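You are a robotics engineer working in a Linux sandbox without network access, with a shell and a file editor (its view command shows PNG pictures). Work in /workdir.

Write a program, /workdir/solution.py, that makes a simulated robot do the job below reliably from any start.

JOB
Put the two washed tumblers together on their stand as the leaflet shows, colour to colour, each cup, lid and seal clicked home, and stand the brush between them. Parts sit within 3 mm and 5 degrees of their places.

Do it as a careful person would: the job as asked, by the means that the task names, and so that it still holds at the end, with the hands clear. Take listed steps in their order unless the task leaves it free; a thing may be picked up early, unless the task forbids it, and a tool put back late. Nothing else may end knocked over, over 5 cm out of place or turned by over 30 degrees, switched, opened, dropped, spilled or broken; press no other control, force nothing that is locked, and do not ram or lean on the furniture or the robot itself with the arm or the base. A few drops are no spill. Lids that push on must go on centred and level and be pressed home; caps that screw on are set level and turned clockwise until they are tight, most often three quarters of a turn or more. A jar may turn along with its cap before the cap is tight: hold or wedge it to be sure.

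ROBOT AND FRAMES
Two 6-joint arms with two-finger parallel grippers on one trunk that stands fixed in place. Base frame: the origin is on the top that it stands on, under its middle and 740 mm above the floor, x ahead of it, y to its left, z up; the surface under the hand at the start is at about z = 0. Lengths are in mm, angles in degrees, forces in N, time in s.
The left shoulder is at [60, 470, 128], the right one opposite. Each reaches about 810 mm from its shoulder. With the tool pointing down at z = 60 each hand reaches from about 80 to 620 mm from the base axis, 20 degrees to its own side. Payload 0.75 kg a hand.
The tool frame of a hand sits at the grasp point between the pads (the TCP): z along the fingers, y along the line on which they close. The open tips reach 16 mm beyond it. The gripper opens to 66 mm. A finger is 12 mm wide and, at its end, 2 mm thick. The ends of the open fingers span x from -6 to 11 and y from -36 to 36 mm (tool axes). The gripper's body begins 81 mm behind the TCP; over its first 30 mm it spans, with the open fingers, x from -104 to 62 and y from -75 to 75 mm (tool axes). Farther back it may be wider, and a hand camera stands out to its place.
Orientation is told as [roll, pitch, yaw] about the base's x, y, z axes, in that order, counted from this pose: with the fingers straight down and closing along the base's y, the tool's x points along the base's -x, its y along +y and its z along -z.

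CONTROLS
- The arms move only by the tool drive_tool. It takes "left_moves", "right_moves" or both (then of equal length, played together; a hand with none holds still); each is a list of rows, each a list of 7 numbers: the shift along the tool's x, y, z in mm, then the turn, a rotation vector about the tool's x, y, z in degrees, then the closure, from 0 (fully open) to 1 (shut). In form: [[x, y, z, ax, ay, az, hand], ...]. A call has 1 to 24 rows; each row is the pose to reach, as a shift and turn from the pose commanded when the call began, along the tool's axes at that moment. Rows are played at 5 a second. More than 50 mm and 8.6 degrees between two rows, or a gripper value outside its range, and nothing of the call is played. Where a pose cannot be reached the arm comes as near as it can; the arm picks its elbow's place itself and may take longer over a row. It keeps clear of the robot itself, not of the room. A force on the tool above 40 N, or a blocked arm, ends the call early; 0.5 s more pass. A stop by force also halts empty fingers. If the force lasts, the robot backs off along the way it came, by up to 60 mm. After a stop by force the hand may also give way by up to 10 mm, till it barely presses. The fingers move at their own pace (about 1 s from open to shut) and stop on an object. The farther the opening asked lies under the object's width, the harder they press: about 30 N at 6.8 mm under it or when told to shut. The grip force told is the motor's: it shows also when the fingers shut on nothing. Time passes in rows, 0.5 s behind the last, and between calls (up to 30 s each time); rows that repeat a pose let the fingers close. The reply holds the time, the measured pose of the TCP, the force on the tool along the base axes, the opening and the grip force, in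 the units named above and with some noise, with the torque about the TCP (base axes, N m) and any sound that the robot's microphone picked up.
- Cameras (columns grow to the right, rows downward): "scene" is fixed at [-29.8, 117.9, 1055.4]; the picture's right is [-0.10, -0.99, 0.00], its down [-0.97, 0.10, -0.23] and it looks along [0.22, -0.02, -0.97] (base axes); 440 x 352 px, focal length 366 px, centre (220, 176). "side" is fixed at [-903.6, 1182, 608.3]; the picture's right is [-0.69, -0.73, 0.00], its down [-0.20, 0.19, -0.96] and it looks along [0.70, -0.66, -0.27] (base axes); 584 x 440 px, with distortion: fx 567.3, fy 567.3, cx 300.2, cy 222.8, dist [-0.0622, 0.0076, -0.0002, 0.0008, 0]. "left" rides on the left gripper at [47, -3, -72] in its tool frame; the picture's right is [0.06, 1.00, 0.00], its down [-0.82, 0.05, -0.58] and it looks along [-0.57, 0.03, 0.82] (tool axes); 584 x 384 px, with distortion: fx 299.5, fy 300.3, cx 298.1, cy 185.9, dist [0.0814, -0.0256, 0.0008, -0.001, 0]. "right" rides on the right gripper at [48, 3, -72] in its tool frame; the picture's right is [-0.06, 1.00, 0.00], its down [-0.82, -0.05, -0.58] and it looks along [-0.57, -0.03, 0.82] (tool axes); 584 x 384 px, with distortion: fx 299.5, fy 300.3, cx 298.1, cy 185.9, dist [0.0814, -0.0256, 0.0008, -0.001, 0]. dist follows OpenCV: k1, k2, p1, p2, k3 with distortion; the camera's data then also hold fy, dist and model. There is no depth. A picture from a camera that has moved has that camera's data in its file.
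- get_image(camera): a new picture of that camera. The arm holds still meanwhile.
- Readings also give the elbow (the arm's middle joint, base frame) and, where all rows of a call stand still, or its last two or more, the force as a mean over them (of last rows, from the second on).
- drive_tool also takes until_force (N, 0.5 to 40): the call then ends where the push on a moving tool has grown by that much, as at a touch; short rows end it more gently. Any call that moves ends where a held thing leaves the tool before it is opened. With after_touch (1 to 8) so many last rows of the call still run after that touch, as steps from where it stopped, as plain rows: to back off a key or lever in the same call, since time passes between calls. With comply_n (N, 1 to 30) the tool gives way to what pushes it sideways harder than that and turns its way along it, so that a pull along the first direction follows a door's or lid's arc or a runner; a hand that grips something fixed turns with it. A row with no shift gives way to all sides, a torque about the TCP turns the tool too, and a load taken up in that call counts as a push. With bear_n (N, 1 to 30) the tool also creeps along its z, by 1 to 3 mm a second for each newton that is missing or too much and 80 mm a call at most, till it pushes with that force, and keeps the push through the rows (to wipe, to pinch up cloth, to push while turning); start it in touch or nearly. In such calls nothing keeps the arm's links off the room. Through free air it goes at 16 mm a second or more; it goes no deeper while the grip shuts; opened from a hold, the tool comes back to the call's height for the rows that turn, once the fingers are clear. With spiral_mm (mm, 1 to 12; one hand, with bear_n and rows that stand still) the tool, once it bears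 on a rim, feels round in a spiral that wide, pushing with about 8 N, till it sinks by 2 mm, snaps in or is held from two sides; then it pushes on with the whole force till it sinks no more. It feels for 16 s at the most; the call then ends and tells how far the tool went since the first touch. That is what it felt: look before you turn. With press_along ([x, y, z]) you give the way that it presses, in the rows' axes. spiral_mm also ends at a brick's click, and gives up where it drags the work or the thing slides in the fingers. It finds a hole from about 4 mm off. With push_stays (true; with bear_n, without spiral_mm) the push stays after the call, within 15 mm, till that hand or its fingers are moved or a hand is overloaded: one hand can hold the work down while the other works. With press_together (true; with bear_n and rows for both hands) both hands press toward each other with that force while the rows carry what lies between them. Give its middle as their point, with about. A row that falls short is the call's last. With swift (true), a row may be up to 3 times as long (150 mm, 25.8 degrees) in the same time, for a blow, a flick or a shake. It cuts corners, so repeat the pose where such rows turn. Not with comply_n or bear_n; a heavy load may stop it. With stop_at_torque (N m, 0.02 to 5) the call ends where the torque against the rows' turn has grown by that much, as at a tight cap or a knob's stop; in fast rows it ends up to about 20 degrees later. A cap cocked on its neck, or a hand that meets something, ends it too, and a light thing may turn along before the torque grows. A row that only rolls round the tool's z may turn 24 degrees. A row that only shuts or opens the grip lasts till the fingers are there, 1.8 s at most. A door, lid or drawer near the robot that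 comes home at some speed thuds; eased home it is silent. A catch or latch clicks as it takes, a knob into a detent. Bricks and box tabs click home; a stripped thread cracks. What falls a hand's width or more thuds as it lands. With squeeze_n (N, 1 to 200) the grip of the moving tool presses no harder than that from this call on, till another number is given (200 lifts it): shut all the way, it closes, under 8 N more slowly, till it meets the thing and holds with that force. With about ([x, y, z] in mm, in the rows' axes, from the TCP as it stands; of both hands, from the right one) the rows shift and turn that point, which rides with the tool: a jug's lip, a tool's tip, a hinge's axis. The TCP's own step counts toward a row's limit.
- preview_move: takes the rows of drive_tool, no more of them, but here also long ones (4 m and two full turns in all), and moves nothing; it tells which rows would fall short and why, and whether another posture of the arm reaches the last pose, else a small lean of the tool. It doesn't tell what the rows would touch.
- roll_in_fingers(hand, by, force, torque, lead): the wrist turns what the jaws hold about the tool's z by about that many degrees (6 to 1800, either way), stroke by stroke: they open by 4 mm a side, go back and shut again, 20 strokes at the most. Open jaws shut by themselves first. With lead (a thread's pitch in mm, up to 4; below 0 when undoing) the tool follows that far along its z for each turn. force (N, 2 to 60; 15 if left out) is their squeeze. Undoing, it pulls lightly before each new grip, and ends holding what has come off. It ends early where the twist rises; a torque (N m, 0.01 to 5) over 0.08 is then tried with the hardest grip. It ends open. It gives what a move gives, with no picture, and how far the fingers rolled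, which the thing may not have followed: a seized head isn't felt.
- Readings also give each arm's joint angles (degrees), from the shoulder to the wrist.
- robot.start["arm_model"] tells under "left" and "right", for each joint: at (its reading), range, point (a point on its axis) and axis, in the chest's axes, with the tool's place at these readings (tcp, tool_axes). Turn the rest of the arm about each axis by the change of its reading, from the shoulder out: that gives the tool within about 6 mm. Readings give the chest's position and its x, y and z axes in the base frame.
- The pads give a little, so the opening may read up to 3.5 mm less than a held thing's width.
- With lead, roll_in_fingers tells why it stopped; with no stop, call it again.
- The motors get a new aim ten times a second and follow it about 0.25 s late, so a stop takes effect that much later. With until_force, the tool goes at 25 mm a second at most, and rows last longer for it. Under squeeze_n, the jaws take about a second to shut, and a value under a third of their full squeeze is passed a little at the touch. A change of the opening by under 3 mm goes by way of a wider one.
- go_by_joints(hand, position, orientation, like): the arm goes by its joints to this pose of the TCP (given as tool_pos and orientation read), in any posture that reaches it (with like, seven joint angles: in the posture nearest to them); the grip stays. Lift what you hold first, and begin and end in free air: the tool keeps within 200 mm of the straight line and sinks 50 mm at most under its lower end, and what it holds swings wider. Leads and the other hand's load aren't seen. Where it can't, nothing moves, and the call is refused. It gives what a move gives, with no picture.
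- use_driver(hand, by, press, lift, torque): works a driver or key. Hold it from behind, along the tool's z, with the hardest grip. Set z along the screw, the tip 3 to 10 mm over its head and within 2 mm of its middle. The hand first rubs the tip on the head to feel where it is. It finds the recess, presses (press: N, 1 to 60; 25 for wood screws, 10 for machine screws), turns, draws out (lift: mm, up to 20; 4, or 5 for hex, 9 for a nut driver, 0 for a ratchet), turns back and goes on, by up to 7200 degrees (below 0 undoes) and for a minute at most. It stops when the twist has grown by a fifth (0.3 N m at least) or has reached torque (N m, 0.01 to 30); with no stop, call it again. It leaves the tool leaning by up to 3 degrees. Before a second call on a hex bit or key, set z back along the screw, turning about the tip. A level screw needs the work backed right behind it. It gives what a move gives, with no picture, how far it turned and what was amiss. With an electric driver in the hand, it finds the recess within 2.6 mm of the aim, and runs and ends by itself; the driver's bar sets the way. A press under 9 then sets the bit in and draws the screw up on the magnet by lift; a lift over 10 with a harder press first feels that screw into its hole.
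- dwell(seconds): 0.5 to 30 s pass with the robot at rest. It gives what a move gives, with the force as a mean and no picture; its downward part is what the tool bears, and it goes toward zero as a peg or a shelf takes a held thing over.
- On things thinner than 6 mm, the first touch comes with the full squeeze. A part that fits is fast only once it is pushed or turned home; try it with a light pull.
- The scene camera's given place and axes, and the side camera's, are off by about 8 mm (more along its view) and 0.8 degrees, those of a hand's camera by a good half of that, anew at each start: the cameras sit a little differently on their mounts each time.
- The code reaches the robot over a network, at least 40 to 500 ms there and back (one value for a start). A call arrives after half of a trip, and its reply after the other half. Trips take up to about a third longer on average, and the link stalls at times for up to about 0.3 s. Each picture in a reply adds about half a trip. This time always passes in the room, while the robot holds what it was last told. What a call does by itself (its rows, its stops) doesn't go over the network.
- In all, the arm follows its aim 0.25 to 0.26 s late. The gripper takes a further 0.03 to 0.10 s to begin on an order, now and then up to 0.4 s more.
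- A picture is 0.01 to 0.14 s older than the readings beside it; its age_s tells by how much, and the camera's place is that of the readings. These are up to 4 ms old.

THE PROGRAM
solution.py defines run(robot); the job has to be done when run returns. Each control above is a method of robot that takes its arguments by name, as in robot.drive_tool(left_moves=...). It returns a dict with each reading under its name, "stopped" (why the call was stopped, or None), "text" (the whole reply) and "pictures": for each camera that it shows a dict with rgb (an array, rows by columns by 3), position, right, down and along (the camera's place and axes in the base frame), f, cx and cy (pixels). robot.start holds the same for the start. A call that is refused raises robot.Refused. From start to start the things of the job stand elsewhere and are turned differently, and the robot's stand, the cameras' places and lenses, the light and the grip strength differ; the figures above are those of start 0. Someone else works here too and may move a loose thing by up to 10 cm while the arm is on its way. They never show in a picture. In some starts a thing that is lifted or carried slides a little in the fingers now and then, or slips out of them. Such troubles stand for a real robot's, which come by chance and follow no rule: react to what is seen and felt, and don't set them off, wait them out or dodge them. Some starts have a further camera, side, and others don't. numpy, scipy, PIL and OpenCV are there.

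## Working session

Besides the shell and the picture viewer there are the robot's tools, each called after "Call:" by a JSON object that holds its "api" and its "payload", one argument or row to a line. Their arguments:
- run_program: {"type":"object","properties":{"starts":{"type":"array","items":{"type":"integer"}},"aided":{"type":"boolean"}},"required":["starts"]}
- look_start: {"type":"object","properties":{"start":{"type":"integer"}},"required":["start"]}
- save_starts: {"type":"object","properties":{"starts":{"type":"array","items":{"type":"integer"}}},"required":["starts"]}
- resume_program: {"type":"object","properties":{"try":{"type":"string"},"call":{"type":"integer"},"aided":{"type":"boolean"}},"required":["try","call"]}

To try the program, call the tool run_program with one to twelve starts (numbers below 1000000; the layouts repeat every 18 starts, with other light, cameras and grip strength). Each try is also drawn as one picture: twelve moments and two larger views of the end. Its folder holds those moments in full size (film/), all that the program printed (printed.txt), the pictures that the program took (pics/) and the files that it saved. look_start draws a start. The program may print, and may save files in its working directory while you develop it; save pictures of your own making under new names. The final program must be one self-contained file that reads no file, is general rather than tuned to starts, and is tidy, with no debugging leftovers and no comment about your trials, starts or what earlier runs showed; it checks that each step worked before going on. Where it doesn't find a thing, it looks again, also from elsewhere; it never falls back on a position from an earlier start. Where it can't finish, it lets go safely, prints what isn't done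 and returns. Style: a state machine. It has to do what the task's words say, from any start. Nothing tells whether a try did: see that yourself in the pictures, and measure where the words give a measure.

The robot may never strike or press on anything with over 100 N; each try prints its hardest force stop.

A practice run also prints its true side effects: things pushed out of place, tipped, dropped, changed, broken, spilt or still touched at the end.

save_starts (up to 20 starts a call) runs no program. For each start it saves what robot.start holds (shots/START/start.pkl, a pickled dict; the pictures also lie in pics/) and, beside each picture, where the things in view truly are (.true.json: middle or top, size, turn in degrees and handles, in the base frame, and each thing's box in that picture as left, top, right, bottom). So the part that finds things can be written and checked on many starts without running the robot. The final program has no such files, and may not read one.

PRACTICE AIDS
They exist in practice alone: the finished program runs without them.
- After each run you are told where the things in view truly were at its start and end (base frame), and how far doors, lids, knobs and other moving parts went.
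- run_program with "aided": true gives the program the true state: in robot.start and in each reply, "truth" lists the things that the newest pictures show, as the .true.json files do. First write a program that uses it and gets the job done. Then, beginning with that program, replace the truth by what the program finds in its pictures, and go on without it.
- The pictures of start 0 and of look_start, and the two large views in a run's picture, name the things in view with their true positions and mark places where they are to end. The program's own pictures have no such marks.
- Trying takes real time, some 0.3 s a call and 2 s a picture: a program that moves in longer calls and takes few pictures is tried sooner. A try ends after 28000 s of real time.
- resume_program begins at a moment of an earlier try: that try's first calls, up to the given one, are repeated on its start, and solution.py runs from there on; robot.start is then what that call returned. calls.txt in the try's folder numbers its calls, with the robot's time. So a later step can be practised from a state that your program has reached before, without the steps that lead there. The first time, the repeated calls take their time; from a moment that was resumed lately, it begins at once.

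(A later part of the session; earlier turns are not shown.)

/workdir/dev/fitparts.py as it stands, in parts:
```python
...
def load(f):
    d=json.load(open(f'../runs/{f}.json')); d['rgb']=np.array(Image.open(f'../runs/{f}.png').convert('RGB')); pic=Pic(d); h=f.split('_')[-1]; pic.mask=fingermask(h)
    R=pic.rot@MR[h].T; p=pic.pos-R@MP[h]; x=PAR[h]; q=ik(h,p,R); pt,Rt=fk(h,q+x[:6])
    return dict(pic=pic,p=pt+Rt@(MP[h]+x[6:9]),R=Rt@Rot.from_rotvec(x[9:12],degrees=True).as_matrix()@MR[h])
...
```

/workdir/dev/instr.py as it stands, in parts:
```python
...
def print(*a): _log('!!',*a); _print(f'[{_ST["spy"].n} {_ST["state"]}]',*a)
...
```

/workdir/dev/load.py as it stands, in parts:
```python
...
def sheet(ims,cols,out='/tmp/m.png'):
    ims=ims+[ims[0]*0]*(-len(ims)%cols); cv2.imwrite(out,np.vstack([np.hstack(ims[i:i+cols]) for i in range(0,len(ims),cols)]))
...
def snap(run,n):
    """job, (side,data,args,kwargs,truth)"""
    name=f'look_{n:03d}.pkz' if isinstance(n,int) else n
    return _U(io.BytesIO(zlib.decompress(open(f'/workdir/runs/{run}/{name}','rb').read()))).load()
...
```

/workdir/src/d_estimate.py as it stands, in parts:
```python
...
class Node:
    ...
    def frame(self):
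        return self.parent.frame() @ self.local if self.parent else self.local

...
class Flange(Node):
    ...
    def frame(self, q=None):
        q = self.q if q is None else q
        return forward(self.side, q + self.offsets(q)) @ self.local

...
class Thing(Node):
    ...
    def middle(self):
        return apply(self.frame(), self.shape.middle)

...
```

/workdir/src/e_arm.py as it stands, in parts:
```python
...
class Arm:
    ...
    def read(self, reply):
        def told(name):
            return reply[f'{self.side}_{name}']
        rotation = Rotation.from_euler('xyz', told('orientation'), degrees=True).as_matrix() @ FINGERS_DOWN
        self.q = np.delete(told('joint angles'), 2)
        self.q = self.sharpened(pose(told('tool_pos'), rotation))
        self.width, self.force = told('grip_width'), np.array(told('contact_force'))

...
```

```bash
cd /workdir; grep -v '^      #' runs/021_start1/log.txt | cut -c1-260 | awk 'NR>=1' | sed -n 1,150p
```

```text
  [0 t0] survey  
    look 1 left 1.7s tcup:58[-2,-8,0] ocup:81[4,-6,-1]
    look 2 right 1.5s sta:88[5,5,6] oboo:99[1,-3,0] osea:82[-6,3,-1]
    look 3 left 0.9s sta:90[-2,7,6] tboo:94[-6,9,0] oboo:79[-2,5,0] tlid:94[-1,11,0] tsea:88[4,11,-1] osea:67[-4,6,0]
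    look 4 left 0.7s sta:78[3,-5,6] oboo:81[3,-7,0] tcup:73[5,-4,-1] ocup:65[8,-1,-1] tlid:94[2,-1,0] olid:89[1,-8,0] tsea:82[7,0,-1] osea:91[1,-6,-1]
    look 5 left 0.4s tcup:71[6,-5,-1] ocup:72[8,-3,-1] tlid:98[2,-3,0] tsea:69[7,-2,-1]
    look 6 left 0.5s 
    look 7 right 0.6s sta:77[6,-2,6] tboo:98[4,-4,0] oboo:100[9,-3,0] tlid:83[4,-1,0] osea:100[7,-4,-1] ostr:100[6,-6,0]
    look 8 right 0.6s sta:81[6,-1,6] tboo:98[4,-3,0] oboo:92[8,-2,0] olid:79[7,-3,0] osea:88[6,-2,-1] ostr:97[4,-3,3]
    look 9 right 0.6s oboo:100[7,1,0] olid:73[7,0,0] tstr:99[3,-1,0] ostr:90[4,-1,1] bru:99[3,-1,1]
    look 10 right 0.3s tstr:100[2,1,3] ostr:95[5,1,1] bru:95[4,0,1]
  [18 t33] choose  
  [18 t33] prepare teal boot 
  [18 t33] approach teal boot left lean 0 cost 3 spot None
    look 11 left 0.2s tboo:98[10,0,1]
  [20 t40] grasp teal boot 
  [29 t54] lift teal boot pad off [-0.38  0.81 -2.07]
  [30 t56] carry teal boot 
  [32 t64] aim teal boot 
    look 12 left 0.2s sta:83[6,2,6] tboo:94[6,3,2] oboo:95[8,1,0]
    look 13 right 0.3s sta:87[6,2,6] tboo:96[6,3,1] oboo:97[8,1,0] tlid:87[4,3,0] tsea:100[6,6,-1]
  [36 t68] insert teal boot est [-0.34  0.28 15.73] axis [-0.04  0.13] true [1, -1, 17]
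  [44 t77] release teal boot est [-0.16 -0.25 -1.03] axis [0.03 0.02] true [1, -1, 0]
  [47 t81] check teal boot 
    look 14 left 0.2s sta:86[6,2,6] tboo:99[5,3,2] oboo:95[8,1,0] olid:100[7,1,0]
    look 15 right 0.2s sta:88[6,2,6] tboo:87[6,3,1] oboo:96[8,1,0] tlid:93[4,3,0] tsea:93[7,6,-1]
  [49 t81] choose teal boot err [0.2  0.89 0.37]
  [49 t81] prepare orange boot 
  [50 t87] approach orange boot right lean 10 cost 4 spot None
    look 16 right 0.2s oboo:96[7,1,0]
  [52 t92] grasp orange boot 
  [59 t103] lift orange boot pad off [-0.17 -0.26 -2.61]
  [60 t105] carry orange boot 
  [62 t112] aim orange boot 
    look 17 right 0.2s sta:86[6,2,6] tboo:99[5,3,1] oboo:98[6,2,2] tcup:100[7,4,-1] tsea:98[6,6,-1]
    look 18 left 0.2s sta:81[5,2,6] tboo:96[5,3,1] oboo:95[5,3,1] ostr:91[4,1,0] bru:82[4,0,1]
  [70 t120] insert orange boot est [ 0.44  1.07 14.63] axis [-0.04 -0.46] true [1, 1, 15]
  [77 t128] release orange boot est [ 0.22  1.21 -0.19] axis [-0.14 -0.52] true [1, 1, 0]
  [80 t132] check orange boot 
    look 19 right 0.3s sta:89[5,3,6] tboo:98[5,3,1] oboo:97[5,1,1] tcup:100[6,4,-1] tsea:100[5,6,-1]
    look 20 left 0.2s sta:78[5,2,6] tboo:96[5,3,1] oboo:77[4,1,1] olid:94[6,1,0] ostr:89[4,1,1] bru:79[3,0,1]
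  [82 t132] choose orange boot err [0.48 0.9  0.25]
  [82 t132] prepare teal cup 
  [82 t132] approach teal cup left lean 0 cost 3 spot None
    look 21 left 0.3s tboo:100[4,4,1] tcup:73[4,5,0] ocup:90[5,6,-1]
  [84 t138] grasp teal cup 
  [87 t144] lift teal cup pad off [ 0.35 -0.65 -0.78]
  [88 t146] carry teal cup 
  [91 t160] aim teal cup 
    look 22 left 0.2s sta:75[5,3,6] tboo:88[4,4,1] oboo:97[4,2,1] tcup:70[3,5,1] olid:89[6,2,0]
    look 23 right 0.3s sta:88[5,3,6] tboo:68[4,4,1] oboo:95[4,2,1] tcup:96[4,3,1] ocup:84[5,6,-1] tlid:98[3,3,0] tsea:71[5,6,-1]
  [95 t164] insert teal cup est [ 0.14  0.24 28.96] axis [0.2  0.04] true [0, 0, 30]
  [102 t172] release teal cup est [ 0.05 -0.49 -1.61] axis [-0.01  0.1 ] true [0, 0, 0]
  [105 t176] check teal cup 
    look 24 left 0.2s sta:79[5,3,6] tboo:93[5,4,1] oboo:97[4,2,1] tcup:78[5,4,0] olid:80[6,2,0]
    look 25 right 0.3s sta:86[5,3,6] tboo:66[5,4,0] oboo:95[5,2,1] tcup:75[5,4,0] ocup:90[5,6,-1] tlid:94[3,3,0] tsea:85[5,6,-1]
  [107 t176] choose teal cup err [0.07 0.11 0.1 ]
  [107 t176] prepare orange cup 
  [107 t176] approach orange cup left lean 10 cost 3 spot None
    look 26 left 0.2s ocup:85[2,5,-1]
  [109 t182] grasp orange cup 
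  [112 t187] lift orange cup pad off [ 0.12  0.47 -0.53]
  [113 t189] carry orange cup 
  [116 t202] aim orange cup 
    look 27 left 0.2s oboo:61[5,3,1] ocup:79[6,4,-1]
    look 28 right 0.3s sta:89[5,3,6] tboo:80[5,5,0] oboo:83[4,2,0] tcup:81[6,6,-1] ocup:88[5,3,0] tlid:73[3,4,0] olid:87[5,2,0] osea:98[5,2,-1]
  [124 t211] insert orange cup est [-0.52  0.25 29.22] axis [0.06 0.1 ] true [-2, -1, 28]
  [131 t220] release orange cup est [ 1.06 -2.33  1.54] axis [-0.18  0.55] true [0, -1, 0]
  [134 t224] check orange cup 
    look 29 left 0.3s ocup:86[6,4,0] olid:91[5,2,0] tstr:100[3,2,2] bru:96[4,1,1]
    look 30 right 0.3s sta:85[5,4,6] tboo:80[6,7,-1] oboo:69[6,4,0] tcup:87[7,8,-2] ocup:73[6,4,-1] tlid:84[3,4,0] olid:94[5,2,0] osea:100[5,2,-1]
  [136 t224] choose orange cup err [0.04 0.06 0.02]
  [136 t224] prepare teal lid 
  [136 t224] approach teal lid left lean 0 cost 2 spot None
    look 31 left 0.3s sta:69[4,3,6] tlid:87[3,4,0]
  [138 t230] grasp teal lid 
  [141 t235] lift teal lid pad off [ 0.06 -0.64 -0.36]
  [142 t237] carry teal lid 
  [143 t240] aim teal lid 
    look 32 left 0.3s sta:77[4,3,6] tboo:70[4,4,-1] tlid:92[4,4,1] olid:88[5,2,0]
    look 33 right 0.3s sta:84[4,4,6] tboo:72[4,4,-1] oboo:70[6,4,0] tcup:88[6,6,-1] ocup:74[6,4,-1] tlid:89[4,4,1] olid:93[5,2,0] osea:98[5,2,-1]
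  [147 t245] insert teal lid est [ 0.25 -0.14 12.25] axis [0.15 0.  ] true [3, 3, 9]
  [159 t258] release teal lid est [-1.7  -2.57  3.52] axis [-0.18  0.23] true [0, 0, 1]
  [162 t262] check teal lid 
    look 34 left 0.3s sta:74[5,3,6] tboo:74[0,4,-1] oboo:82[5,3,0] tcup:52[2,7,-1] ocup:81[5,3,0] tlid:98[5,10,1] olid:84[5,2,0]
    look 35 right 0.3s sta:85[5,3,6] tboo:80[3,3,-1] oboo:78[5,3,0] tcup:58[5,7,-2] ocup:80[5,3,0] tlid:70[6,10,0] olid:88[5,2,0] osea:96[5,2,-1]
  [164 t262] choose teal lid err [0.45 2.53 3.13]
  [164 t262] prepare teal lid 
  [164 t262] approach teal lid left lean 0 cost 1 spot None
    look 36 left 0.2s sta:71[5,4,6] tboo:73[0,5,0] oboo:86[5,3,0] tcup:58[2,7,0] ocup:85[5,3,0] tlid:96[5,10,2] olid:82[5,2,0]
  [166 t265] grasp teal lid 
  [170 t272] tighten teal lid pad off [-2.2  -0.74 -3.41]
  [179 t282] choose teal lid err [0. 0. 0.]
  [179 t282] prepare teal cup 
  [179 t282] approach teal cup left lean 0 cost 1 spot None
    look 37 left 0.2s sta:74[5,4,6] tboo:59[1,5,1] oboo:81[4,3,0] tcup:64[3,5,0] ocup:81[4,3,0] tlid:78[5,5,1] olid:88[5,2,0]
  [181 t284] grasp teal cup 
  [184 t290] tighten teal cup pad off [ 1.32  1.42 -0.88]
  [187 t294] choose teal cup err [0. 0. 0.]
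  [187 t294] prepare orange lid 
  [187 t294] approach orange lid right lean 10 cost 3 spot None
    look 38 right 0.2s olid:96[5,2,1] osea:89[5,3,-1]
  [189 t298] grasp orange lid 
  [192 t303] lift orange lid pad off [ 0.31 -0.29 -0.42]
  [193 t305] carry orange lid 
  [196 t317] aim orange lid 
    look 39 right 0.2s ocup:90[4,3,0] tlid:MISS[0,4,2] olid:95[4,4,0]
    look 40 left 0.3s sta:57[5,4,6] ocup:94[4,3,0] tlid:MISS[0,4,2] olid:72[4,4,0] osea:86[5,3,-1] bru:94[4,1,1]
  [200 t322] insert orange lid est [ 0.36 -0.21 12.83] axis [-0.14  0.03] true [0, -1, 12]
  [207 t329] release orange lid est [0.16 0.91 0.13] axis [-0.25 -0.5 ] true [0, 0, -1]
  [210 t333] check orange lid 
    look 41 right 0.2s ocup:93[5,3,0] tlid:MISS[0,4,2] olid:90[5,4,0]
    look 42 left 0.3s sta:62[4,4,6] oboo:64[5,3,0] ocup:88[5,3,0] tlid:MISS[0,4,2] olid:93[5,3,1] osea:88[5,3,-1] bru:89[4,1,1]
  [212 t333] choose orange lid err [0.08 0.23 0.04]
  [212 t333] prepare teal seal 
  [212 t333] approach teal seal left lean 0 cost 2 spot None
    look 43 left 0.1s tlid:MISS[0,4,2] tsea:75[5,5,-1]
  [215 t341] grasp teal seal 
  [218 t346] lift teal seal pad off [-0.15  0.7  -1.37]
  [219 t348] carry teal seal 
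  [222 t361] aim teal seal 
    look 44 left 0.2s sta:75[5,4,6] tboo:81[0,5,1] oboo:90[5,2,0] tcup:MISS[-2,6,1] tlid:MISS[-4,8,1] tsea:94[4,4,2]
    look 45 right 0.3s sta:63[5,4,6] tboo:55[0,4,-4] tcup:MISS[1,7,-4] tlid:95[3,9,-3] olid:82[5,3,1] tsea:88[4,4,0]
  [226 t366] insert teal seal est [ 0.45  0.34 11.07] axis [0.25 0.03] true [0, 5, 10]
!! teal seal: it does not go in
  [230 t370] recover teal seal 
  [230 t370] withdraw teal seal 
  [231 t371] carry teal seal 
  [234 t383] aim teal seal 
    look 46 left 0.3s sta:72[5,4,6] tboo:88[0,5,-4] oboo:91[4,2,0] tcup:MISS[0,8,-4] ocup:81[4,3,0] tlid:MISS[2,10,-3] tsea:89[4,4,1]
    look 47 right 0.3s sta:64[5,4,6] tboo:69[0,5,-3] tcup:MISS[0,8,-3] ocup:85[4,3,0] tlid:76[2,10,-3] olid:93[4,3,1] tsea:86[4,5,0]
  [239 t388] insert teal seal est [-0.41 -0.38 11.09] axis [-0.01 -0.03] true [-3, 6, 8]
!! teal seal: it does not go in
  [242 t392] recover teal seal 
  [242 t392] withdraw teal seal 
  [243 t393] carry teal seal 
  [244 t394] aim teal seal 
    look 48 left 0.3s sta:77[5,4,6] tboo:83[-1,6,-3] oboo:91[4,2,0] tcup:MISS[0,8,-3] ocup:86[4,3,0] tlid:MISS[2,10,-3] tsea:92[4,4,1]
    look 49 right 0.3s sta:66[5,4,6] tboo:56[-1,6,-3] tcup:MISS[0,8,-3] ocup:84[4,3,0] tlid:76[2,10,-2] olid:83[4,3,1] tsea:100[5,3,0]
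  [250 t401] insert teal seal est [-0.57  0.39 12.92] axis [-0.13  0.18] true [-3, 7, 10]
!! teal seal: it does not go in
  [254 t406] recover teal seal 
  [254 t406] withdraw teal seal 
  [255 t407] carry teal seal 
  [256 t408] aim teal seal 
    look 50 left 0.3s sta:76[4,4,6] tboo:81[-1,6,-3] oboo:96[4,2,0] tcup:MISS[0,8,-3] ocup:82[4,3,0] tlid:MISS[2,10,-2] tsea:88[4,4,1]
    look 51 right 0.3s sta:65[4,4,6] tboo:66[4,7,-2] tcup:MISS[3,9,-2] ocup:84[4,3,0] tlid:91[2,11,-1] olid:82[4,3,1] tsea:76[4,4,0]
  [262 t415] insert teal seal est [-0.33 -0.56 12.05] axis [-0.2   0.23] true [-3, 7, 10]
!! teal seal: it does not go in
  [266 t420] recover teal seal 
```

```bash
cd /workdir; cat > /tmp/a.py <<'E'
exec(open('dev/load.py').read())
import sys
run=sys.argv[1]; ns=list(map(int,sys.argv[2:]))
sheet([cv2.imread(f'runs/{run}/ov_{n:03d}.jpg') for n in ns],2 if len(ns)<=4 else 3)
E
cp /tmp/a.py dev/ovs.py; python3 dev/ovs.py 021_start1 28 30 33 35
```

```text
(no output)
```

View /tmp/m.png

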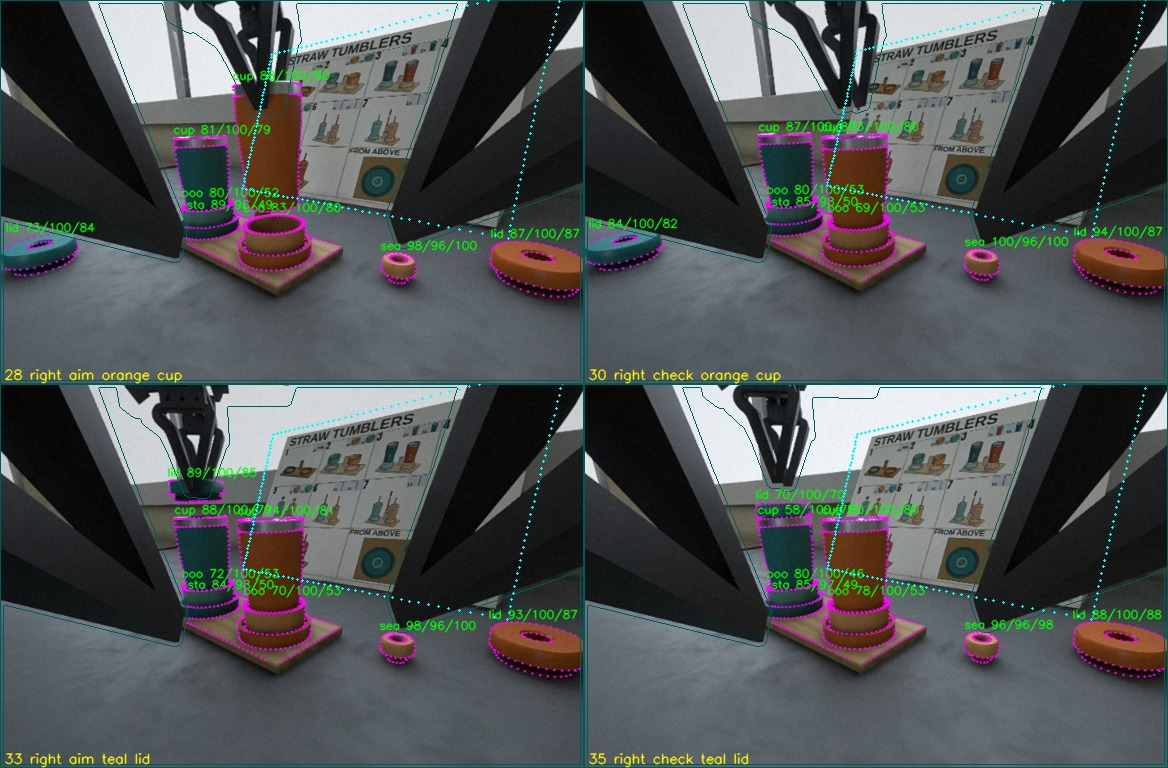

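```bash
cd /workdir; grep -v '^      #' runs/021_start1/log.txt | cut -c1-200 | awk '/prepare teal straw/{f=1} f' | sed -n 1,100p
```

```text
  [358 t550] prepare teal straw 
  [358 t550] approach teal straw right lean 55 cost 7 spot None
    look 65 right 0.2s tstr:99[4,2,2] ostr:86[5,2,1] bru:81[4,1,1]
  [361 t558] grasp teal straw 
  [365 t564] lift teal straw pad off [-0.12  0.03 -0.9 ]
  [366 t565] carry teal straw 
  [370 t582] aim teal straw 
    look 66 right 0.2s tstr:100[4,2,0]
    look 67 left 0.4s sta:86[5,4,6] tboo:59[5,4,1] oboo:66[5,3,0] tcup:69[5,3,1] ocup:93[5,3,0] tlid:96[5,3,1] olid:93[5,4,1] tsea:75[5,3,1] osea:70[5,4,1] tstr:89[5,3,1] ostr:87[5,1,0]
    look 68 left 0.4s sta:87[5,4,6] tboo:62[5,4,1] oboo:58[5,3,0] tcup:72[5,3,1] ocup:95[5,3,0] tlid:96[5,3,1] olid:89[5,4,1] tsea:97[5,3,1] osea:73[5,4,1] tstr:81[5,4,-1] ostr:95[5,1,0]
  [379 t592] insert teal straw est [ -1.64  -1.02 136.01] axis [0.27 0.27] true [0, -1, 138]
  [389 t606] release teal straw est [ 1.3   1.61 -0.82] axis [-0.09 -0.62] true [0, 1, 1]
  [392 t610] check teal straw 
    look 69 right 0.2s 
    look 70 left 0.4s sta:87[4,4,6] tboo:84[4,4,1] oboo:67[5,3,0] tcup:74[2,3,0] ocup:94[5,3,0] tlid:98[-1,1,1] olid:100[5,3,1] tsea:92[-2,1,0] osea:73[5,3,1] tstr:97[0,2,0] ostr:95[5,1,0] bru:54[4,1,
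!! teal straw: it does not sit right
  [394 t610] recover teal straw 
  [394 t610] withdraw teal straw 
  [394 t610] choose teal straw err [3.08 0.78 3.82]
  [394 t610] prepare teal straw 
  [394 t610] approach teal straw right lean 40 cost 2 spot None
    look 71 right 0.2s 
  [396 t614] grasp teal straw 
  [402 t623] lift teal straw pad off [-0.3   0.08  1.  ]
!! teal straw: the right hand cannot reach its goal
  [402 t623] recover teal straw 
  [402 t623] withdraw teal straw 
!! teal straw: the right hand cannot reach its goal
  [402 t623] recover teal straw 
  [402 t623] withdraw teal straw 
!! teal straw: the right hand cannot reach its goal
  [402 t623] recover teal straw 
  [402 t623] withdraw teal straw 
!! teal straw: the right hand cannot reach its goal
  [402 t623] recover teal straw 
  [402 t623] withdraw teal straw 
!! teal straw: the right hand cannot reach its goal
  [402 t623] recover teal straw 
  [402 t623] withdraw teal straw 
!! teal straw: the right hand cannot reach its goal
  [402 t623] recover teal straw 
  [402 t623] withdraw teal straw 
!! teal straw: the right hand cannot reach its goal
  [402 t623] recover teal straw 
  [402 t623] withdraw teal straw 
!! teal straw: the right hand cannot reach its goal
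  [402 t623] recover teal straw 
  [402 t623] let_go teal straw 
  [405 t628] withdraw teal straw 
  [405 t628] choose teal straw 
  [405 t628] prepare orange straw 
  [405 t628] approach orange straw right lean 70 cost 8 spot None
    look 72 right 0.2s ostr:95[5,1,0] bru:82[4,1,1]
  [408 t636] grasp orange straw 
  [412 t642] lift orange straw pad off [-0.15 -0.32 -0.88]
  [413 t643] carry orange straw 
  [415 t652] aim orange straw 
    look 73 right 0.1s 
    look 74 left 0.3s oboo:75[5,3,0] ocup:83[5,3,0] olid:100[5,3,1] osea:97[5,3,1] tstr:83[7,2,0] ostr:95[5,3,2] bru:97[4,1,1]
    look 75 left 0.3s oboo:81[5,3,0] ocup:92[5,3,0] olid:100[5,3,1] osea:100[5,3,1] tstr:93[7,2,0] ostr:91[5,3,2] bru:97[4,1,1]
  [424 t661] insert orange straw est [  0.18  -0.89 130.01] axis [-0.04  0.  ] true [0, -1, 129]
  [436 t677] release orange straw est [-0.52  2.84  1.49] axis [ 1.18 -0.58] true [0, 1, 1]
  [439 t681] check orange straw 
    look 76 right 0.2s tstr:100[5,4,-2]
    look 77 left 0.3s oboo:78[5,3,0] ocup:84[5,3,0] tlid:100[4,4,1] olid:100[5,3,1] osea:93[5,3,1] tstr:89[5,3,-2] ostr:94[5,2,0] bru:97[4,1,1]
  [441 t681] choose orange straw err [0.6  0.03 0.31]
  [441 t681] prepare brush 
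  [441 t681] approach brush right lean 55 cost 6 spot None
    look 78 right 0.2s bru:73[4,1,1]
  [444 t690] grasp brush 
  [447 t695] lift brush pad off [-0.94  0.94 -0.09]
  [448 t697] carry brush 
  [452 t713] aim brush 
    look 79 right 0.2s bru:59[3,7,-2]
    look 80 left 0.5s sta:77[6,3,6] tboo:81[5,4,1] oboo:89[6,4,0] tcup:82[2,3,0] ocup:68[5,3,0] tlid:64[-1,2,1] olid:97[4,2,1] tsea:80[-2,2,1] osea:73[4,1,1] ostr:62[5,2,0] bru:MISS[3,7,-3]
    look 81 left 0.4s sta:74[6,3,6] tboo:80[5,4,1] oboo:89[6,3,0] ocup:67[6,3,0] olid:55[5,2,1] osea:71[5,1,1] tstr:56[4,4,-1] bru:MISS[3,9,-2]
  [461 t724] insert brush est [-1.29 -1.37 48.4 ] axis [0.22 0.35] true [2, -7, 50]
!! brush: it does not go in
  [465 t729] recover brush 
  [465 t729] withdraw brush 
  [466 t730] carry brush 
  [467 t731] aim brush 
    look 82 right 0.2s bru:67[3,8,-3]
    look 83 left 0.4s sta:77[6,3,6] tboo:82[5,4,1] oboo:91[6,3,0] ocup:67[6,3,0] olid:51[5,2,1] bru:MISS[2,9,-2]
    look 84 left 0.4s sta:77[6,3,6] tboo:78[5,4,1] oboo:91[6,3,0] ocup:65[6,3,0] olid:54[5,2,1] bru:MISS[3,9,-2]
  [476 t740] insert brush est [ 0.56 -1.11 49.15] axis [-0.13  0.12] true [4, -8, 51]
!! brush: it does not go in
  [481 t746] recover brush 
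  [481 t746] withdraw brush 
  [482 t748] carry brush 
  [483 t749] aim brush 
    look 85 right 0.2s tstr:68[4,4,-1] bru:60[1,9,-2]
    look 86 left 0.4s sta:78[6,3,6] tboo:79[5,4,1] oboo:91[6,3,0] ocup:74[6,3,0] olid:56[5,2,1] bru:MISS[1,10,-2]
    look 87 left 0.4s sta:77[6,3,6] tboo:80[5,4,1] oboo:92[6,3,0] ocup:70[6,3,0] olid:56[5,2,1] bru:MISS[2,10,-2]
  [488 t754] insert brush est [ 0.34 -0.49 48.89] axis [-0.18  0.08] true [4, -8, 51]
!! brush: it does not go in
  [492 t759] recover brush 
  [492 t759] withdraw brush 
  [493 t760] carry brush 
  [494 t761] aim brush 
```

```bash
cd /workdir; cat > /tmp/b.py <<'E'
exec(open('dev/load.py').read())
for n in (68,70,74,77,80):
    job,(side,data,a,k,truth)=snap('021_start1',n)
    print(n,{k:(v['centre'],v['tilt']) for k,v in truth.items() if 'teal' in k or 'brush' in k})
job,(side,data,a,k,truth)=snap('021_start1',80); print(truth['straw brush'])
E
python3 /tmp/b.py; python3 dev/ovs.py 021_start1 70 79 80 78
```

```text
68 {'teal silicone boot': ([315.0, 114.0, 27.0], 0), 'teal straw': ([314.0, 113.0, 238.0], 0), 'straw brush': ([274.0, -341.0, 19.0], 90), 'teal tumbler': ([315.0, 114.0, 69.0], 0), 'teal tumbler lid': ([315.0, 114.0, 123.0], 0), 'teal straw seal': ([315.0, 114.0, 136.0], 0)}
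70 {'teal silicone boot': ([315.0, 114.0, 27.0], 0), 'teal straw': ([316.0, 114.0, 106.0], 0), 'straw brush': ([274.0, -341.0, 19.0], 90), 'teal tumbler': ([315.0, 114.0, 69.0], 0), 'teal tumbler lid': ([315.0, 114.0, 123.0], 0), 'teal straw seal': ([315.0, 114.0, 136.0], 0)}
74 {'teal silicone boot': ([316.0, 114.0, 27.0], 0), 'teal straw': ([316.0, 115.0, 106.0], 0), 'straw brush': ([274.0, -341.0, 19.0], 90), 'teal tumbler': ([316.0, 114.0, 69.0], 0), 'teal tumbler lid': ([316.0, 114.0, 123.0], 0), 'teal straw seal': ([316.0, 114.0, 136.0], 0)}
77 {'teal silicone boot': ([316.0, 114.0, 27.0], 0), 'teal straw': ([316.0, 115.0, 106.0], 0), 'straw brush': ([274.0, -341.0, 19.0], 90), 'teal tumbler': ([316.0, 114.0, 69.0], 0), 'teal tumbler lid': ([316.0, 114.0, 123.0], 0), 'teal straw seal': ([316.0, 114.0, 136.0], 0)}
80 {'teal silicone boot': ([316.0, 114.0, 27.0], 0), 'teal straw': ([316.0, 115.0, 106.0], 0), 'straw brush': ([351.0, 55.0, 160.0], 1), 'teal tumbler': ([316.0, 114.0, 69.0], 0), 'teal tumbler lid': ([316.0, 114.0, 123.0], 0), 'teal straw seal': ([316.0, 114.0, 136.0], 0)}
{'name': 'straw brush', 'centre': [351.0, 55.0, 160.0], 'size': [10.0, 10.0, 174.0], 'yaw': 14.0, 'tilt': 1, 'foot_top_z': [73.0, 247.0]}
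```

View /tmp/m.png

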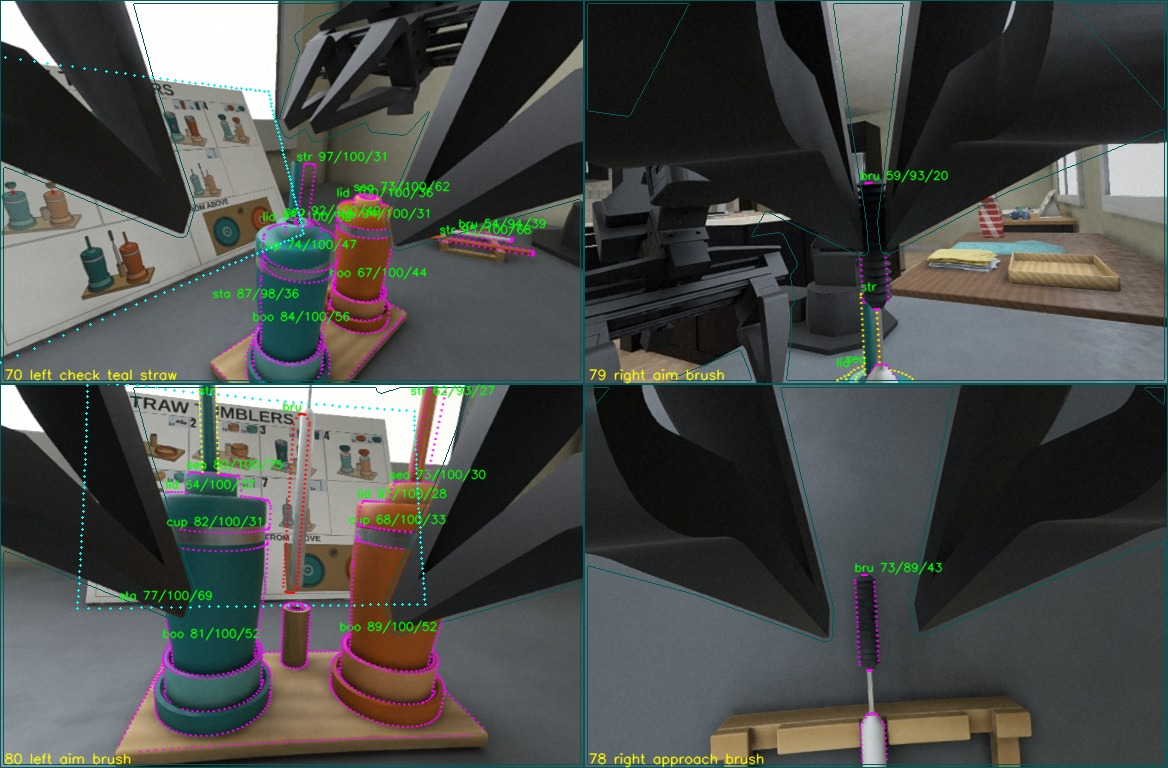

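```bash
cd /workdir; for s in 4 15; do grep -v '^      #' runs/021_start$s/log.txt | cut -c1-170 | grep -B4 -A8 'not where it was' | head -30; echo; done; grep -v '^      #' runs/021_start4/log.txt | cut -c1-170 | grep -B8 -m1 'no hand can'
```

```text
  [381 t580] choose teal straw err [1.12 1.23 0.44]
  [381 t580] prepare orange straw 
  [381 t580] approach orange straw left lean 70 cost 7 spot None
    look 76 left 0.2s 
!! orange straw: it is not where it was
  [384 t589] recover orange straw 
  [384 t589] withdraw orange straw 
  [384 t589] choose orange straw 
  [384 t589] search orange straw 
    look 77 left 0.2s ostr:MISS[-72,1016,-1]
    look 78 left 0.2s ostr:89[-72,1016,-1]
  [389 t596] choose orange straw 
  [389 t596] prepare orange straw 
  [389 t596] approach orange straw left lean 70 cost 7 spot None
    look 79 left 0.2s 
!! orange straw: it is not where it was
  [392 t601] recover orange straw 
  [392 t601] withdraw orange straw 
  [392 t601] choose orange straw 
  [392 t601] search orange straw 
    look 80 left 0.2s ostr:MISS[-72,1016,-1]
    look 81 left 0.2s ostr:91[-72,1016,-1]
  [397 t609] choose orange straw 
  [397 t609] prepare orange straw 
  [397 t609] approach orange straw left lean 70 cost 7 spot None
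    look 82 left 0.2s 
!! orange straw: it is not where it was
  [400 t614] recover orange straw 
  [400 t614] withdraw orange straw 
  [400 t614] choose orange straw 

  [312 t559] choose teal straw err [0.98 0.15 0.56]
  [312 t559] prepare orange straw 
  [312 t559] approach orange straw left lean 55 cost 5 spot None
    look 63 left 0.4s ostr:MISS[-61,1007,1]
!! orange straw: it is not where it was
  [316 t570] recover orange straw 
  [316 t570] withdraw orange straw 
  [316 t570] choose orange straw 
  [316 t570] search orange straw 
    look 64 left 0.3s ostr:MISS[-61,1007,1]
    look 65 left 0.2s ostr:86[-61,1007,1]
  [321 t580] choose orange straw 
  [321 t580] prepare orange straw 
  [321 t580] approach orange straw left lean 55 cost 5 spot None
    look 66 left 0.4s ostr:MISS[-61,1007,1]
!! orange straw: it is not where it was
  [324 t586] recover orange straw 
  [324 t586] withdraw orange straw 
  [324 t586] choose orange straw 
  [324 t586] search orange straw 
    look 67 left 0.2s ostr:MISS[-61,1007,1]
    look 68 left 0.2s ostr:87[-62,1007,2]
  [329 t595] choose orange straw 
  [329 t595] prepare orange straw 
  [329 t595] approach orange straw left lean 55 cost 5 spot None
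    look 69 left 0.4s ostr:MISS[-62,1007,2]
!! orange straw: it is not where it was
  [332 t601] recover orange straw 
  [332 t601] withdraw orange straw 
  [332 t601] choose orange straw 

  [408 t627] recover orange straw 
  [408 t627] withdraw orange straw 
  [408 t627] choose orange straw 
  [408 t627] search orange straw 
    look 86 left 0.2s ostr:MISS[-72,1016,-1]
    look 87 left 0.2s ostr:89[-72,1016,-1]
  [413 t635] choose orange straw 
  [413 t635] prepare brush 
!! brush: no hand can take it to its place
```

```bash
cd /workdir; python3 - <<'E'
exec(open('dev/load.py').read())
sheet([cv2.imread(f'runs/{r}/ov_{n:03d}.jpg') for r,n in (('021_start4',78),('021_start4',76),('021_start15',65),('021_start15',63))],2)
job,_=snap('021_start4','end.pkz')
for t in job.scene.things: print(t.name,t.middle(),t.frame()[:3,2],t.known,t.missed,t.parent and t.parent.name)
E
grep -v '^      #' runs/021_start4/log.txt | grep -n 'ostr\|bru' | head -8 | cut -c1-220
```

```text
stand [ 312.94 -132.05   34.61] [-0.  0.  1.] True False None
teal boot [ 259.83 -113.67   26.95] [-0.01  0.    1.  ] True False stand
orange boot [ 362.24 -160.24   27.6 ] [-0.    0.01  1.  ] True False stand
teal cup [ 259.84 -113.59   68.42] [-0. -0.  1.] True False teal boot
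orange cup [ 362.37 -160.45   69.25] [-0.  0.  1.] True False orange boot
teal lid [ 259.66 -113.65  123.71] [-0.   -0.01  1.  ] True False teal cup
orange lid [ 362.15 -160.47  124.3 ] [-0.01 -0.    1.  ] True False orange cup
teal seal [ 259.56 -113.72  136.23] [-0.  0.  1.] True False teal lid
orange seal [ 361.96 -160.55  136.8 ] [-0. -0.  1.] True False orange lid
teal straw [ 260.45 -113.83  106.77] [-0.  0.  1.] True False teal seal
orange straw [188.86 575.01  16.97] [ 1. -0. -0.] True False None
brush [ 253.72 -503.4    19.49] [-0.8  -0.6  -0.01] True False None
3:    look 2 right 1.4s sta:93[-4,-7,6] tcup:71[-3,-5,-1] olid:100[-5,-9,0] tstr:95[-7,-8,0] bru:91[-53,-45,-1]
7:    look 6 left 0.6s tsea:83[5,-4,0] ostr:88[-70,1015,0]
10:    look 9 right 0.5s oboo:100[0,-3,0] olid:95[0,-7,0] osea:80[-1,-5,-1] tstr:100[-2,-8,-3] bru:88[-49,-41,0]
11:    look 10 right 0.3s olid:93[0,-6,0] osea:78[-1,-4,0] tstr:97[-2,-5,-1] bru:77[-49,-40,0]
14:    look 11 left 0.2s ostr:MISS[-73,1016,0]
15:    look 12 left 0.2s ostr:MISS[-73,1016,0]
16:    look 13 left 0.1s tsea:80[5,-1,0] ostr:91[-73,1017,-1]
23:    look 20 left 0.2s sta:73[1,-5,5] tcup:79[4,-6,-1] ocup:90[5,-4,0] tlid:83[4,-3,0] olid:79[0,-6,0] osea:83[-1,-5,-1] bru:68[-49,-41,1]
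```

View /tmp/m.png

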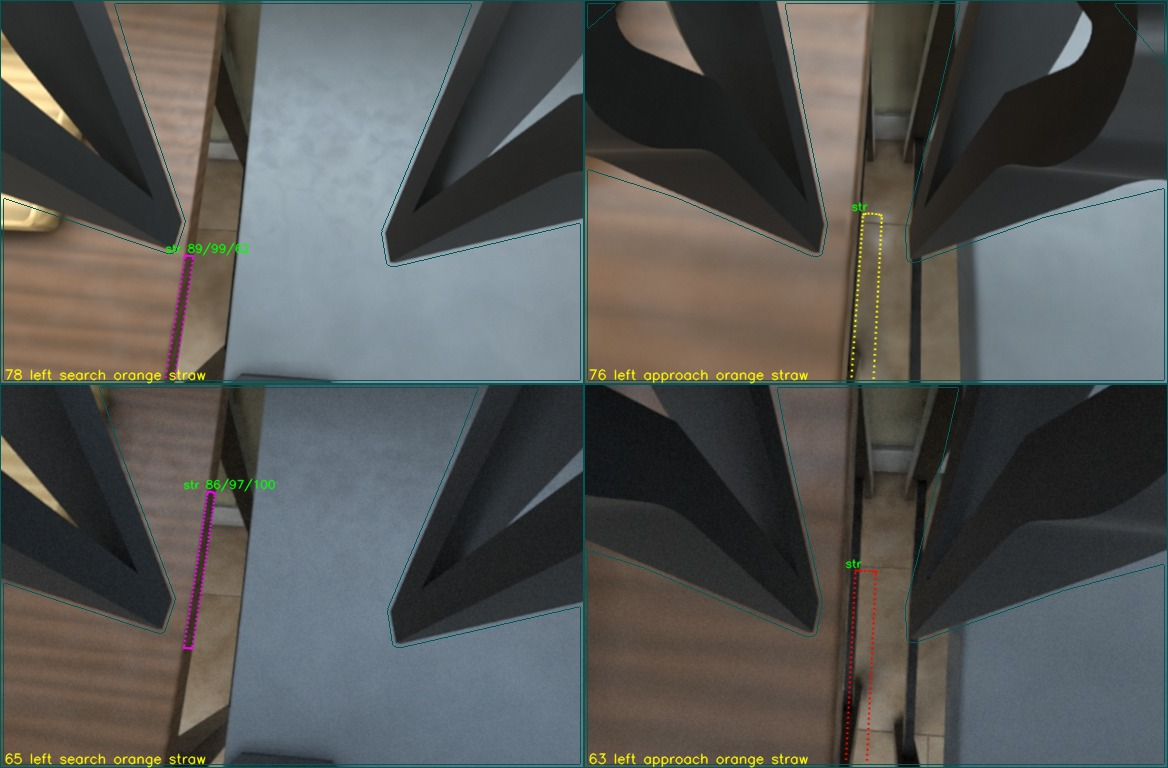

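```bash
cd /workdir; python3 - <<'E'
exec(open('dev/load.py').read())
sheet([cv2.imread(f'runs/{r}/ov_{n:03d}.jpg') for r,n in (('021_start4',2),('021_start4',9),('021_start4',10),('021_start8',10))],2)
E
grep -v '^      #' runs/021_start8/log.txt | grep -n 'bru' | head -4 | cut -c1-220; ls shots | tr '\n' ' '; python3 - <<'E'
import json,glob,numpy as np,collections
d=collections.defaultdict(list)
for s in glob.glob('/workdir/shots/*'):
    seen={}
    for f in glob.glob(s+'/pics/*.true.json'):
        t=json.load(open(f)); t=t['things'] if isinstance(t,dict) else t
        for x in t: seen[x['name']]=x['centre']
    for k,v in seen.items(): d[k].append(v)
for k,v in d.items(): v=np.array(v); print(k,len(v),v.min(0),v.max(0))
E
```

```text
10:    look 9 right 0.7s sta:90[6,1,6] tboo:95[4,0,0] olid:94[6,1,0] osea:79[6,1,-1] tstr:100[-21,6,0] ostr:98[5,0,0] bru:82[-51,13,0]
11:    look 10 right 0.3s tstr:94[-22,6,1] ostr:100[5,0,0] bru:96[-51,13,0]
36:    look 18 left 0.3s sta:73[4,0,5] tboo:84[5,1,0] oboo:70[4,2,1] olid:91[5,0,0] osea:100[4,0,-1] ostr:89[4,-1,0] bru:82[-53,7,0]
41:    look 20 left 0.2s sta:77[5,1,6] tboo:98[4,1,0] oboo:87[4,1,0] olid:91[5,0,0] osea:100[5,0,-1] ostr:89[4,-1,0] bru:77[-52,8,0]
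0 1 10 11 12 13 14 15 16 17 2 3 4 5 6 7 8 9 tumbler stand 18 [ 277. -157.   29.] [405.  73.  29.]
teal silicone boot 18 [ 125. -518.   15.] [474.  40.  15.]
teal straw 18 [ 210. -542.   18.] [ 455. -357.   18.]
orange silicone boot 18 [  62. -192.   15.] [473. 310.  15.]
orange straw 18 [ 242. -463.   18.] [ 408. -276.   18.]
straw brush 18 [ 250. -493.   19.] [ 447. -324.   19.]
teal tumbler 18 [283.   9.  53.] [464. 236.  53.]
teal tumbler lid 18 [144.  50.  11.] [393. 357.  11.]
teal straw seal 18 [188. 126.  10.] [484. 441.  10.]
orange tumbler 18 [315. 120.  53.] [495. 338.  53.]
orange tumbler lid 18 [ 319. -334.   11.] [ 455. -142.   11.]
orange straw seal 18 [ 212. -337.   10.] [ 402. -102.   10.]
leaflet 18 [ 487. -154.  133.] [627. 111. 133.]
straw rest 13 [ 233. -476.   10.] [ 350. -317.   10.]
```

View /tmp/m.png

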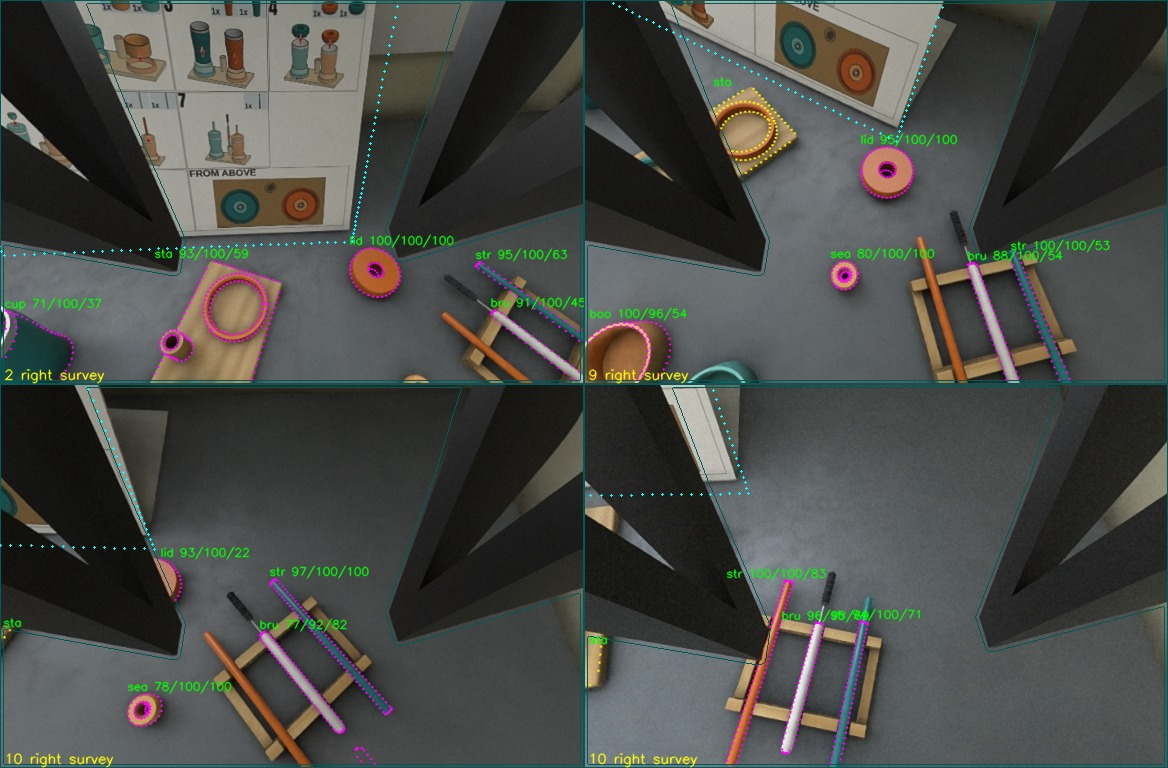

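```bash
cd /workdir; for s in 6 8; do echo == $s; grep -n -m3 'left the tool' runs/021_start$s/log.txt | cut -c1-200; awk '/lift teal cup/{f=1} f' runs/021_start$s/log.txt | cut -c1-190 | sed -n 1,34p; done
```

```text
== 6
107:      #94 t152 r z181.1 F[1.7, 0.3, 0.7] w65.9 true [287, 183, 53] t0 stopped in row 2 (left hand): the held thing left the tool; the commanded pose is now the measured one 
108:!! teal cup: stopped in row 2 (left hand): the held thing left the tool; the commanded pose is now the measured one
137:      #119 t202 l z161.0 F[1.9, -1.7, -0.1] w0.0 true [230, 127, 28] t87 stopped in row 7 (left hand): the held thing left the tool; the commanded pose is now the measured one 
  [92 t149] lift teal cup pad off [ 0.23  0.54 -0.12]
      #93 t151 l z139.1 F[0.3, 0.2, -2.7] w57.4 true [287, 183, 55] t0  
  [93 t151] carry teal cup 
      #94 t152 r z181.1 F[1.7, 0.3, 0.7] w65.9 true [287, 183, 53] t0 stopped in row 2 (left hand): the held thing left the tool; the commanded pose is now the measured one 
!! teal cup: stopped in row 2 (left hand): the held thing left the tool; the commanded pose is now the measured one
  [94 t152] recover teal cup 
  [94 t152] withdraw teal cup 
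  [94 t152] carry teal cup 
  [98 t164] aim teal cup 
    look 24 left 0.2s osea:74[1,-2,-1]
    look 25 right 0.3s sta:65[1,-1,6] tboo:95[1,-2,0] oboo:76[0,-1,0] tcup:MISS[-5,-296,46] olid:86[1,-2,0] osea:95[1,-2,-1]
!! teal cup: it does not show in the fingers
  [100 t164] recover teal cup 
  [100 t164] choose teal cup 
  [100 t164] search teal cup 
    look 26 right 0.3s sta:66[1,-1,6] tboo:91[1,-2,0] oboo:77[0,-2,0] tcup:MISS[-5,-296,-1] olid:98[1,-2,0]
    look 27 right 0.2s sta:76[1,-1,6] tboo:92[1,-2,0] tcup:MISS[-5,-296,-1] olid:84[1,-2,0]
    look 28 right 0.4s tboo:98[1,-2,0] oboo:85[0,-1,0] tcup:83[0,1,0] tlid:63[-2,-1,0] tsea:88[-2,1,0]
  [106 t178] choose teal cup 
  [106 t178] prepare teal cup 
  [106 t178] approach teal cup left lean 28 cost 7 spot None
    look 29 left 0.2s sta:65[1,-1,5] oboo:74[0,-1,0] tcup:90[-1,0,0]
  [109 t184] grasp teal cup 
      #110 t186 l z124.4 F[0.4, -0.8, 1.6] w65.9 true [287, 183, 53] t0  
      #111 t187 l z135.1 F[0.5, -0.1, -1.5] w65.9 true [287, 183, 53] t0  
      #112 t189 l z127.4 F[-1.0, 0.0, 0.6] w65.9 true [287, 183, 53] t0  
      #113 t190 l z125.0 F[-0.7, 0.5, 1.1] w65.9 true [287, 183, 53] t0  
      #114 t191 l z135.1 F[0.4, -0.5, -2.9] w65.9 true [287, 183, 53] t0  
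      #115 t193 l z101.2 F[0.2, 0.1, 1.4] w65.9 true [287, 183, 53] t0  
      #116 t194 l z100.9 F[0.2, 0.4, 3.9] w57.0 true [287, 183, 53] t0  
  [116 t194] lift teal cup pad off [ 0.08  0.9  -2.5 ]
      #117 t196 l z133.1 F[-1.0, -0.4, -3.7] w57.0 true [287, 183, 85] t1  
  [117 t196] carry teal cup 
      #119 t202 l z161.0 F[1.9, -1.7, -0.1] w0.0 true [230, 127, 28] t87 stopped in row 7 (left hand): the held thing left the tool; the commanded pose is now the measured one 
== 8
91:      #82 t124 r z187.5 F[-2.7, -1.8, -1.6] w0.0 true [473, -2, 28] t87 stopped in row 11 (right hand): the held thing left the tool; the commanded pose is now the measured one 
92:!! teal cup: stopped in row 11 (right hand): the held thing left the tool; the commanded pose is now the measured one
  [80 t120] lift teal cup pad off [-1.47  0.16 -1.59]
      #81 t121 r z132.2 F[-0.5, -0.8, -3.5] w56.8 true [449, 35, 84] t0  
  [81 t121] carry teal cup 
      #82 t124 r z187.5 F[-2.7, -1.8, -1.6] w0.0 true [473, -2, 28] t87 stopped in row 11 (right hand): the held thing left the tool; the commanded pose is now the measured one 
!! teal cup: stopped in row 11 (right hand): the held thing left the tool; the commanded pose is now the measured one
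  [82 t124] recover teal cup 
  [82 t124] withdraw teal cup 
  [82 t124] choose teal cup 
  [82 t124] search teal cup 
    look 22 left 0.3s tboo:93[4,1,0] tcup:MISS[-20,39,24] ocup:94[4,2,0] tlid:97[3,1,0] tsea:94[3,2,-1]
    look 23 left 0.4s sta:88[5,1,6] tboo:95[4,1,0] oboo:87[4,1,0] tcup:MISS[-20,39,24] ocup:95[4,2,0] tlid:96[3,1,0] olid:98[5,0,0] osea:91[5,0,-1] ostr:92[4,-1,0] bru:75[-50,10,-1]
    look 24 right 0.4s sta:71[5,1,6] oboo:97[4,1,0] tcup:MISS[-20,39,24] ocup:90[4,2,0] tlid:91[3,1,0] olid:92[5,0,0] tsea:95[3,2,-1] osea:83[5,0,-1]
    look 25 right 0.3s sta:77[5,1,5] tboo:98[4,1,0] oboo:95[4,1,0] tcup:MISS[-20,39,24] olid:97[5,1,0] osea:87[5,0,-1]
    look 26 left 0.2s tcup:MISS[-20,39,24] ocup:98[4,2,0]
    look 27 left 0.3s sta:77[5,1,6] oboo:92[5,1,0] tcup:MISS[-20,39,24] tlid:92[3,1,0] olid:95[5,0,0] osea:95[5,0,-1] bru:64[-52,19,2]
    look 28 right 0.3s sta:90[5,1,5] oboo:99[4,1,0] tcup:MISS[-20,39,24] ocup:100[4,2,0] tlid:93[3,1,0] tsea:88[3,2,-1]
    look 29 right 0.2s sta:82[5,1,5] oboo:98[4,1,0] tcup:MISS[-20,39,24] olid:96[5,1,0] osea:87[5,0,-1]
    look 30 left 0.2s tcup:MISS[-20,39,24] ocup:100[4,2,0] tlid:97[3,1,0] tsea:78[3,2,-1]
    look 31 left 0.2s tcup:MISS[-20,39,24] ocup:98[4,2,0] tlid:97[3,1,0] tsea:88[3,2,-1]
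    look 32 left 0.2s tcup:MISS[-20,39,24] tsea:83[3,2,-1]
    look 33 left 0.2s tcup:MISS[-20,39,24] tlid:100[3,1,0] tsea:83[3,2,-1]
    look 34 right 0.3s sta:85[5,1,5] tboo:99[4,1,0] oboo:93[5,1,0] tcup:MISS[-20,39,24] osea:90[5,0,-1] tstr:90[-22,5,0] ostr:96[5,-1,-1] bru:65[-51,12,-1]
    look 35 right 0.3s sta:78[5,1,5] tboo:95[4,1,0] oboo:93[5,1,0] tcup:MISS[-20,39,24] olid:95[5,1,0] osea:80[5,0,-1] tstr:82[-22,5,0] ostr:100[4,-1,-1] bru:54[-51,13,-1]
    look 36 left 0.1s tcup:MISS[-20,39,24]
    look 37 right 0.2s tcup:MISS[-20,39,24] ostr:95[5,0,-1]
    look 38 left 0.2s tcup:MISS[-20,39,24] tlid:53[3,1,0]
    look 39 right 0.3s sta:93[5,1,5] tboo:97[4,1,0] tcup:MISS[-20,39,24] olid:92[5,1,0] osea:84[5,0,-1] tstr:82[-22,5,0] ostr:98[4,0,-1] bru:67[-51,13,-1]
    look 40 left 0.2s tcup:MISS[-20,39,24]
    look 41 right 0.2s tcup:MISS[-20,39,24]
    look 42 left 0.2s tcup:MISS[-20,39,24] tlid:100[4,1,0]
    look 43 right 0.2s tcup:MISS[-20,39,24] olid:97[5,0,0]
    look 44 right 0.2s tcup:MISS[-20,39,24]
    look 45 right 0.3s tcup:MISS[-20,39,24] tstr:88[-22,5,0] ostr:99[4,0,-1] bru:75[-51,13,-1]
    look 46 left 0.2s tcup:MISS[-20,39,24]
```

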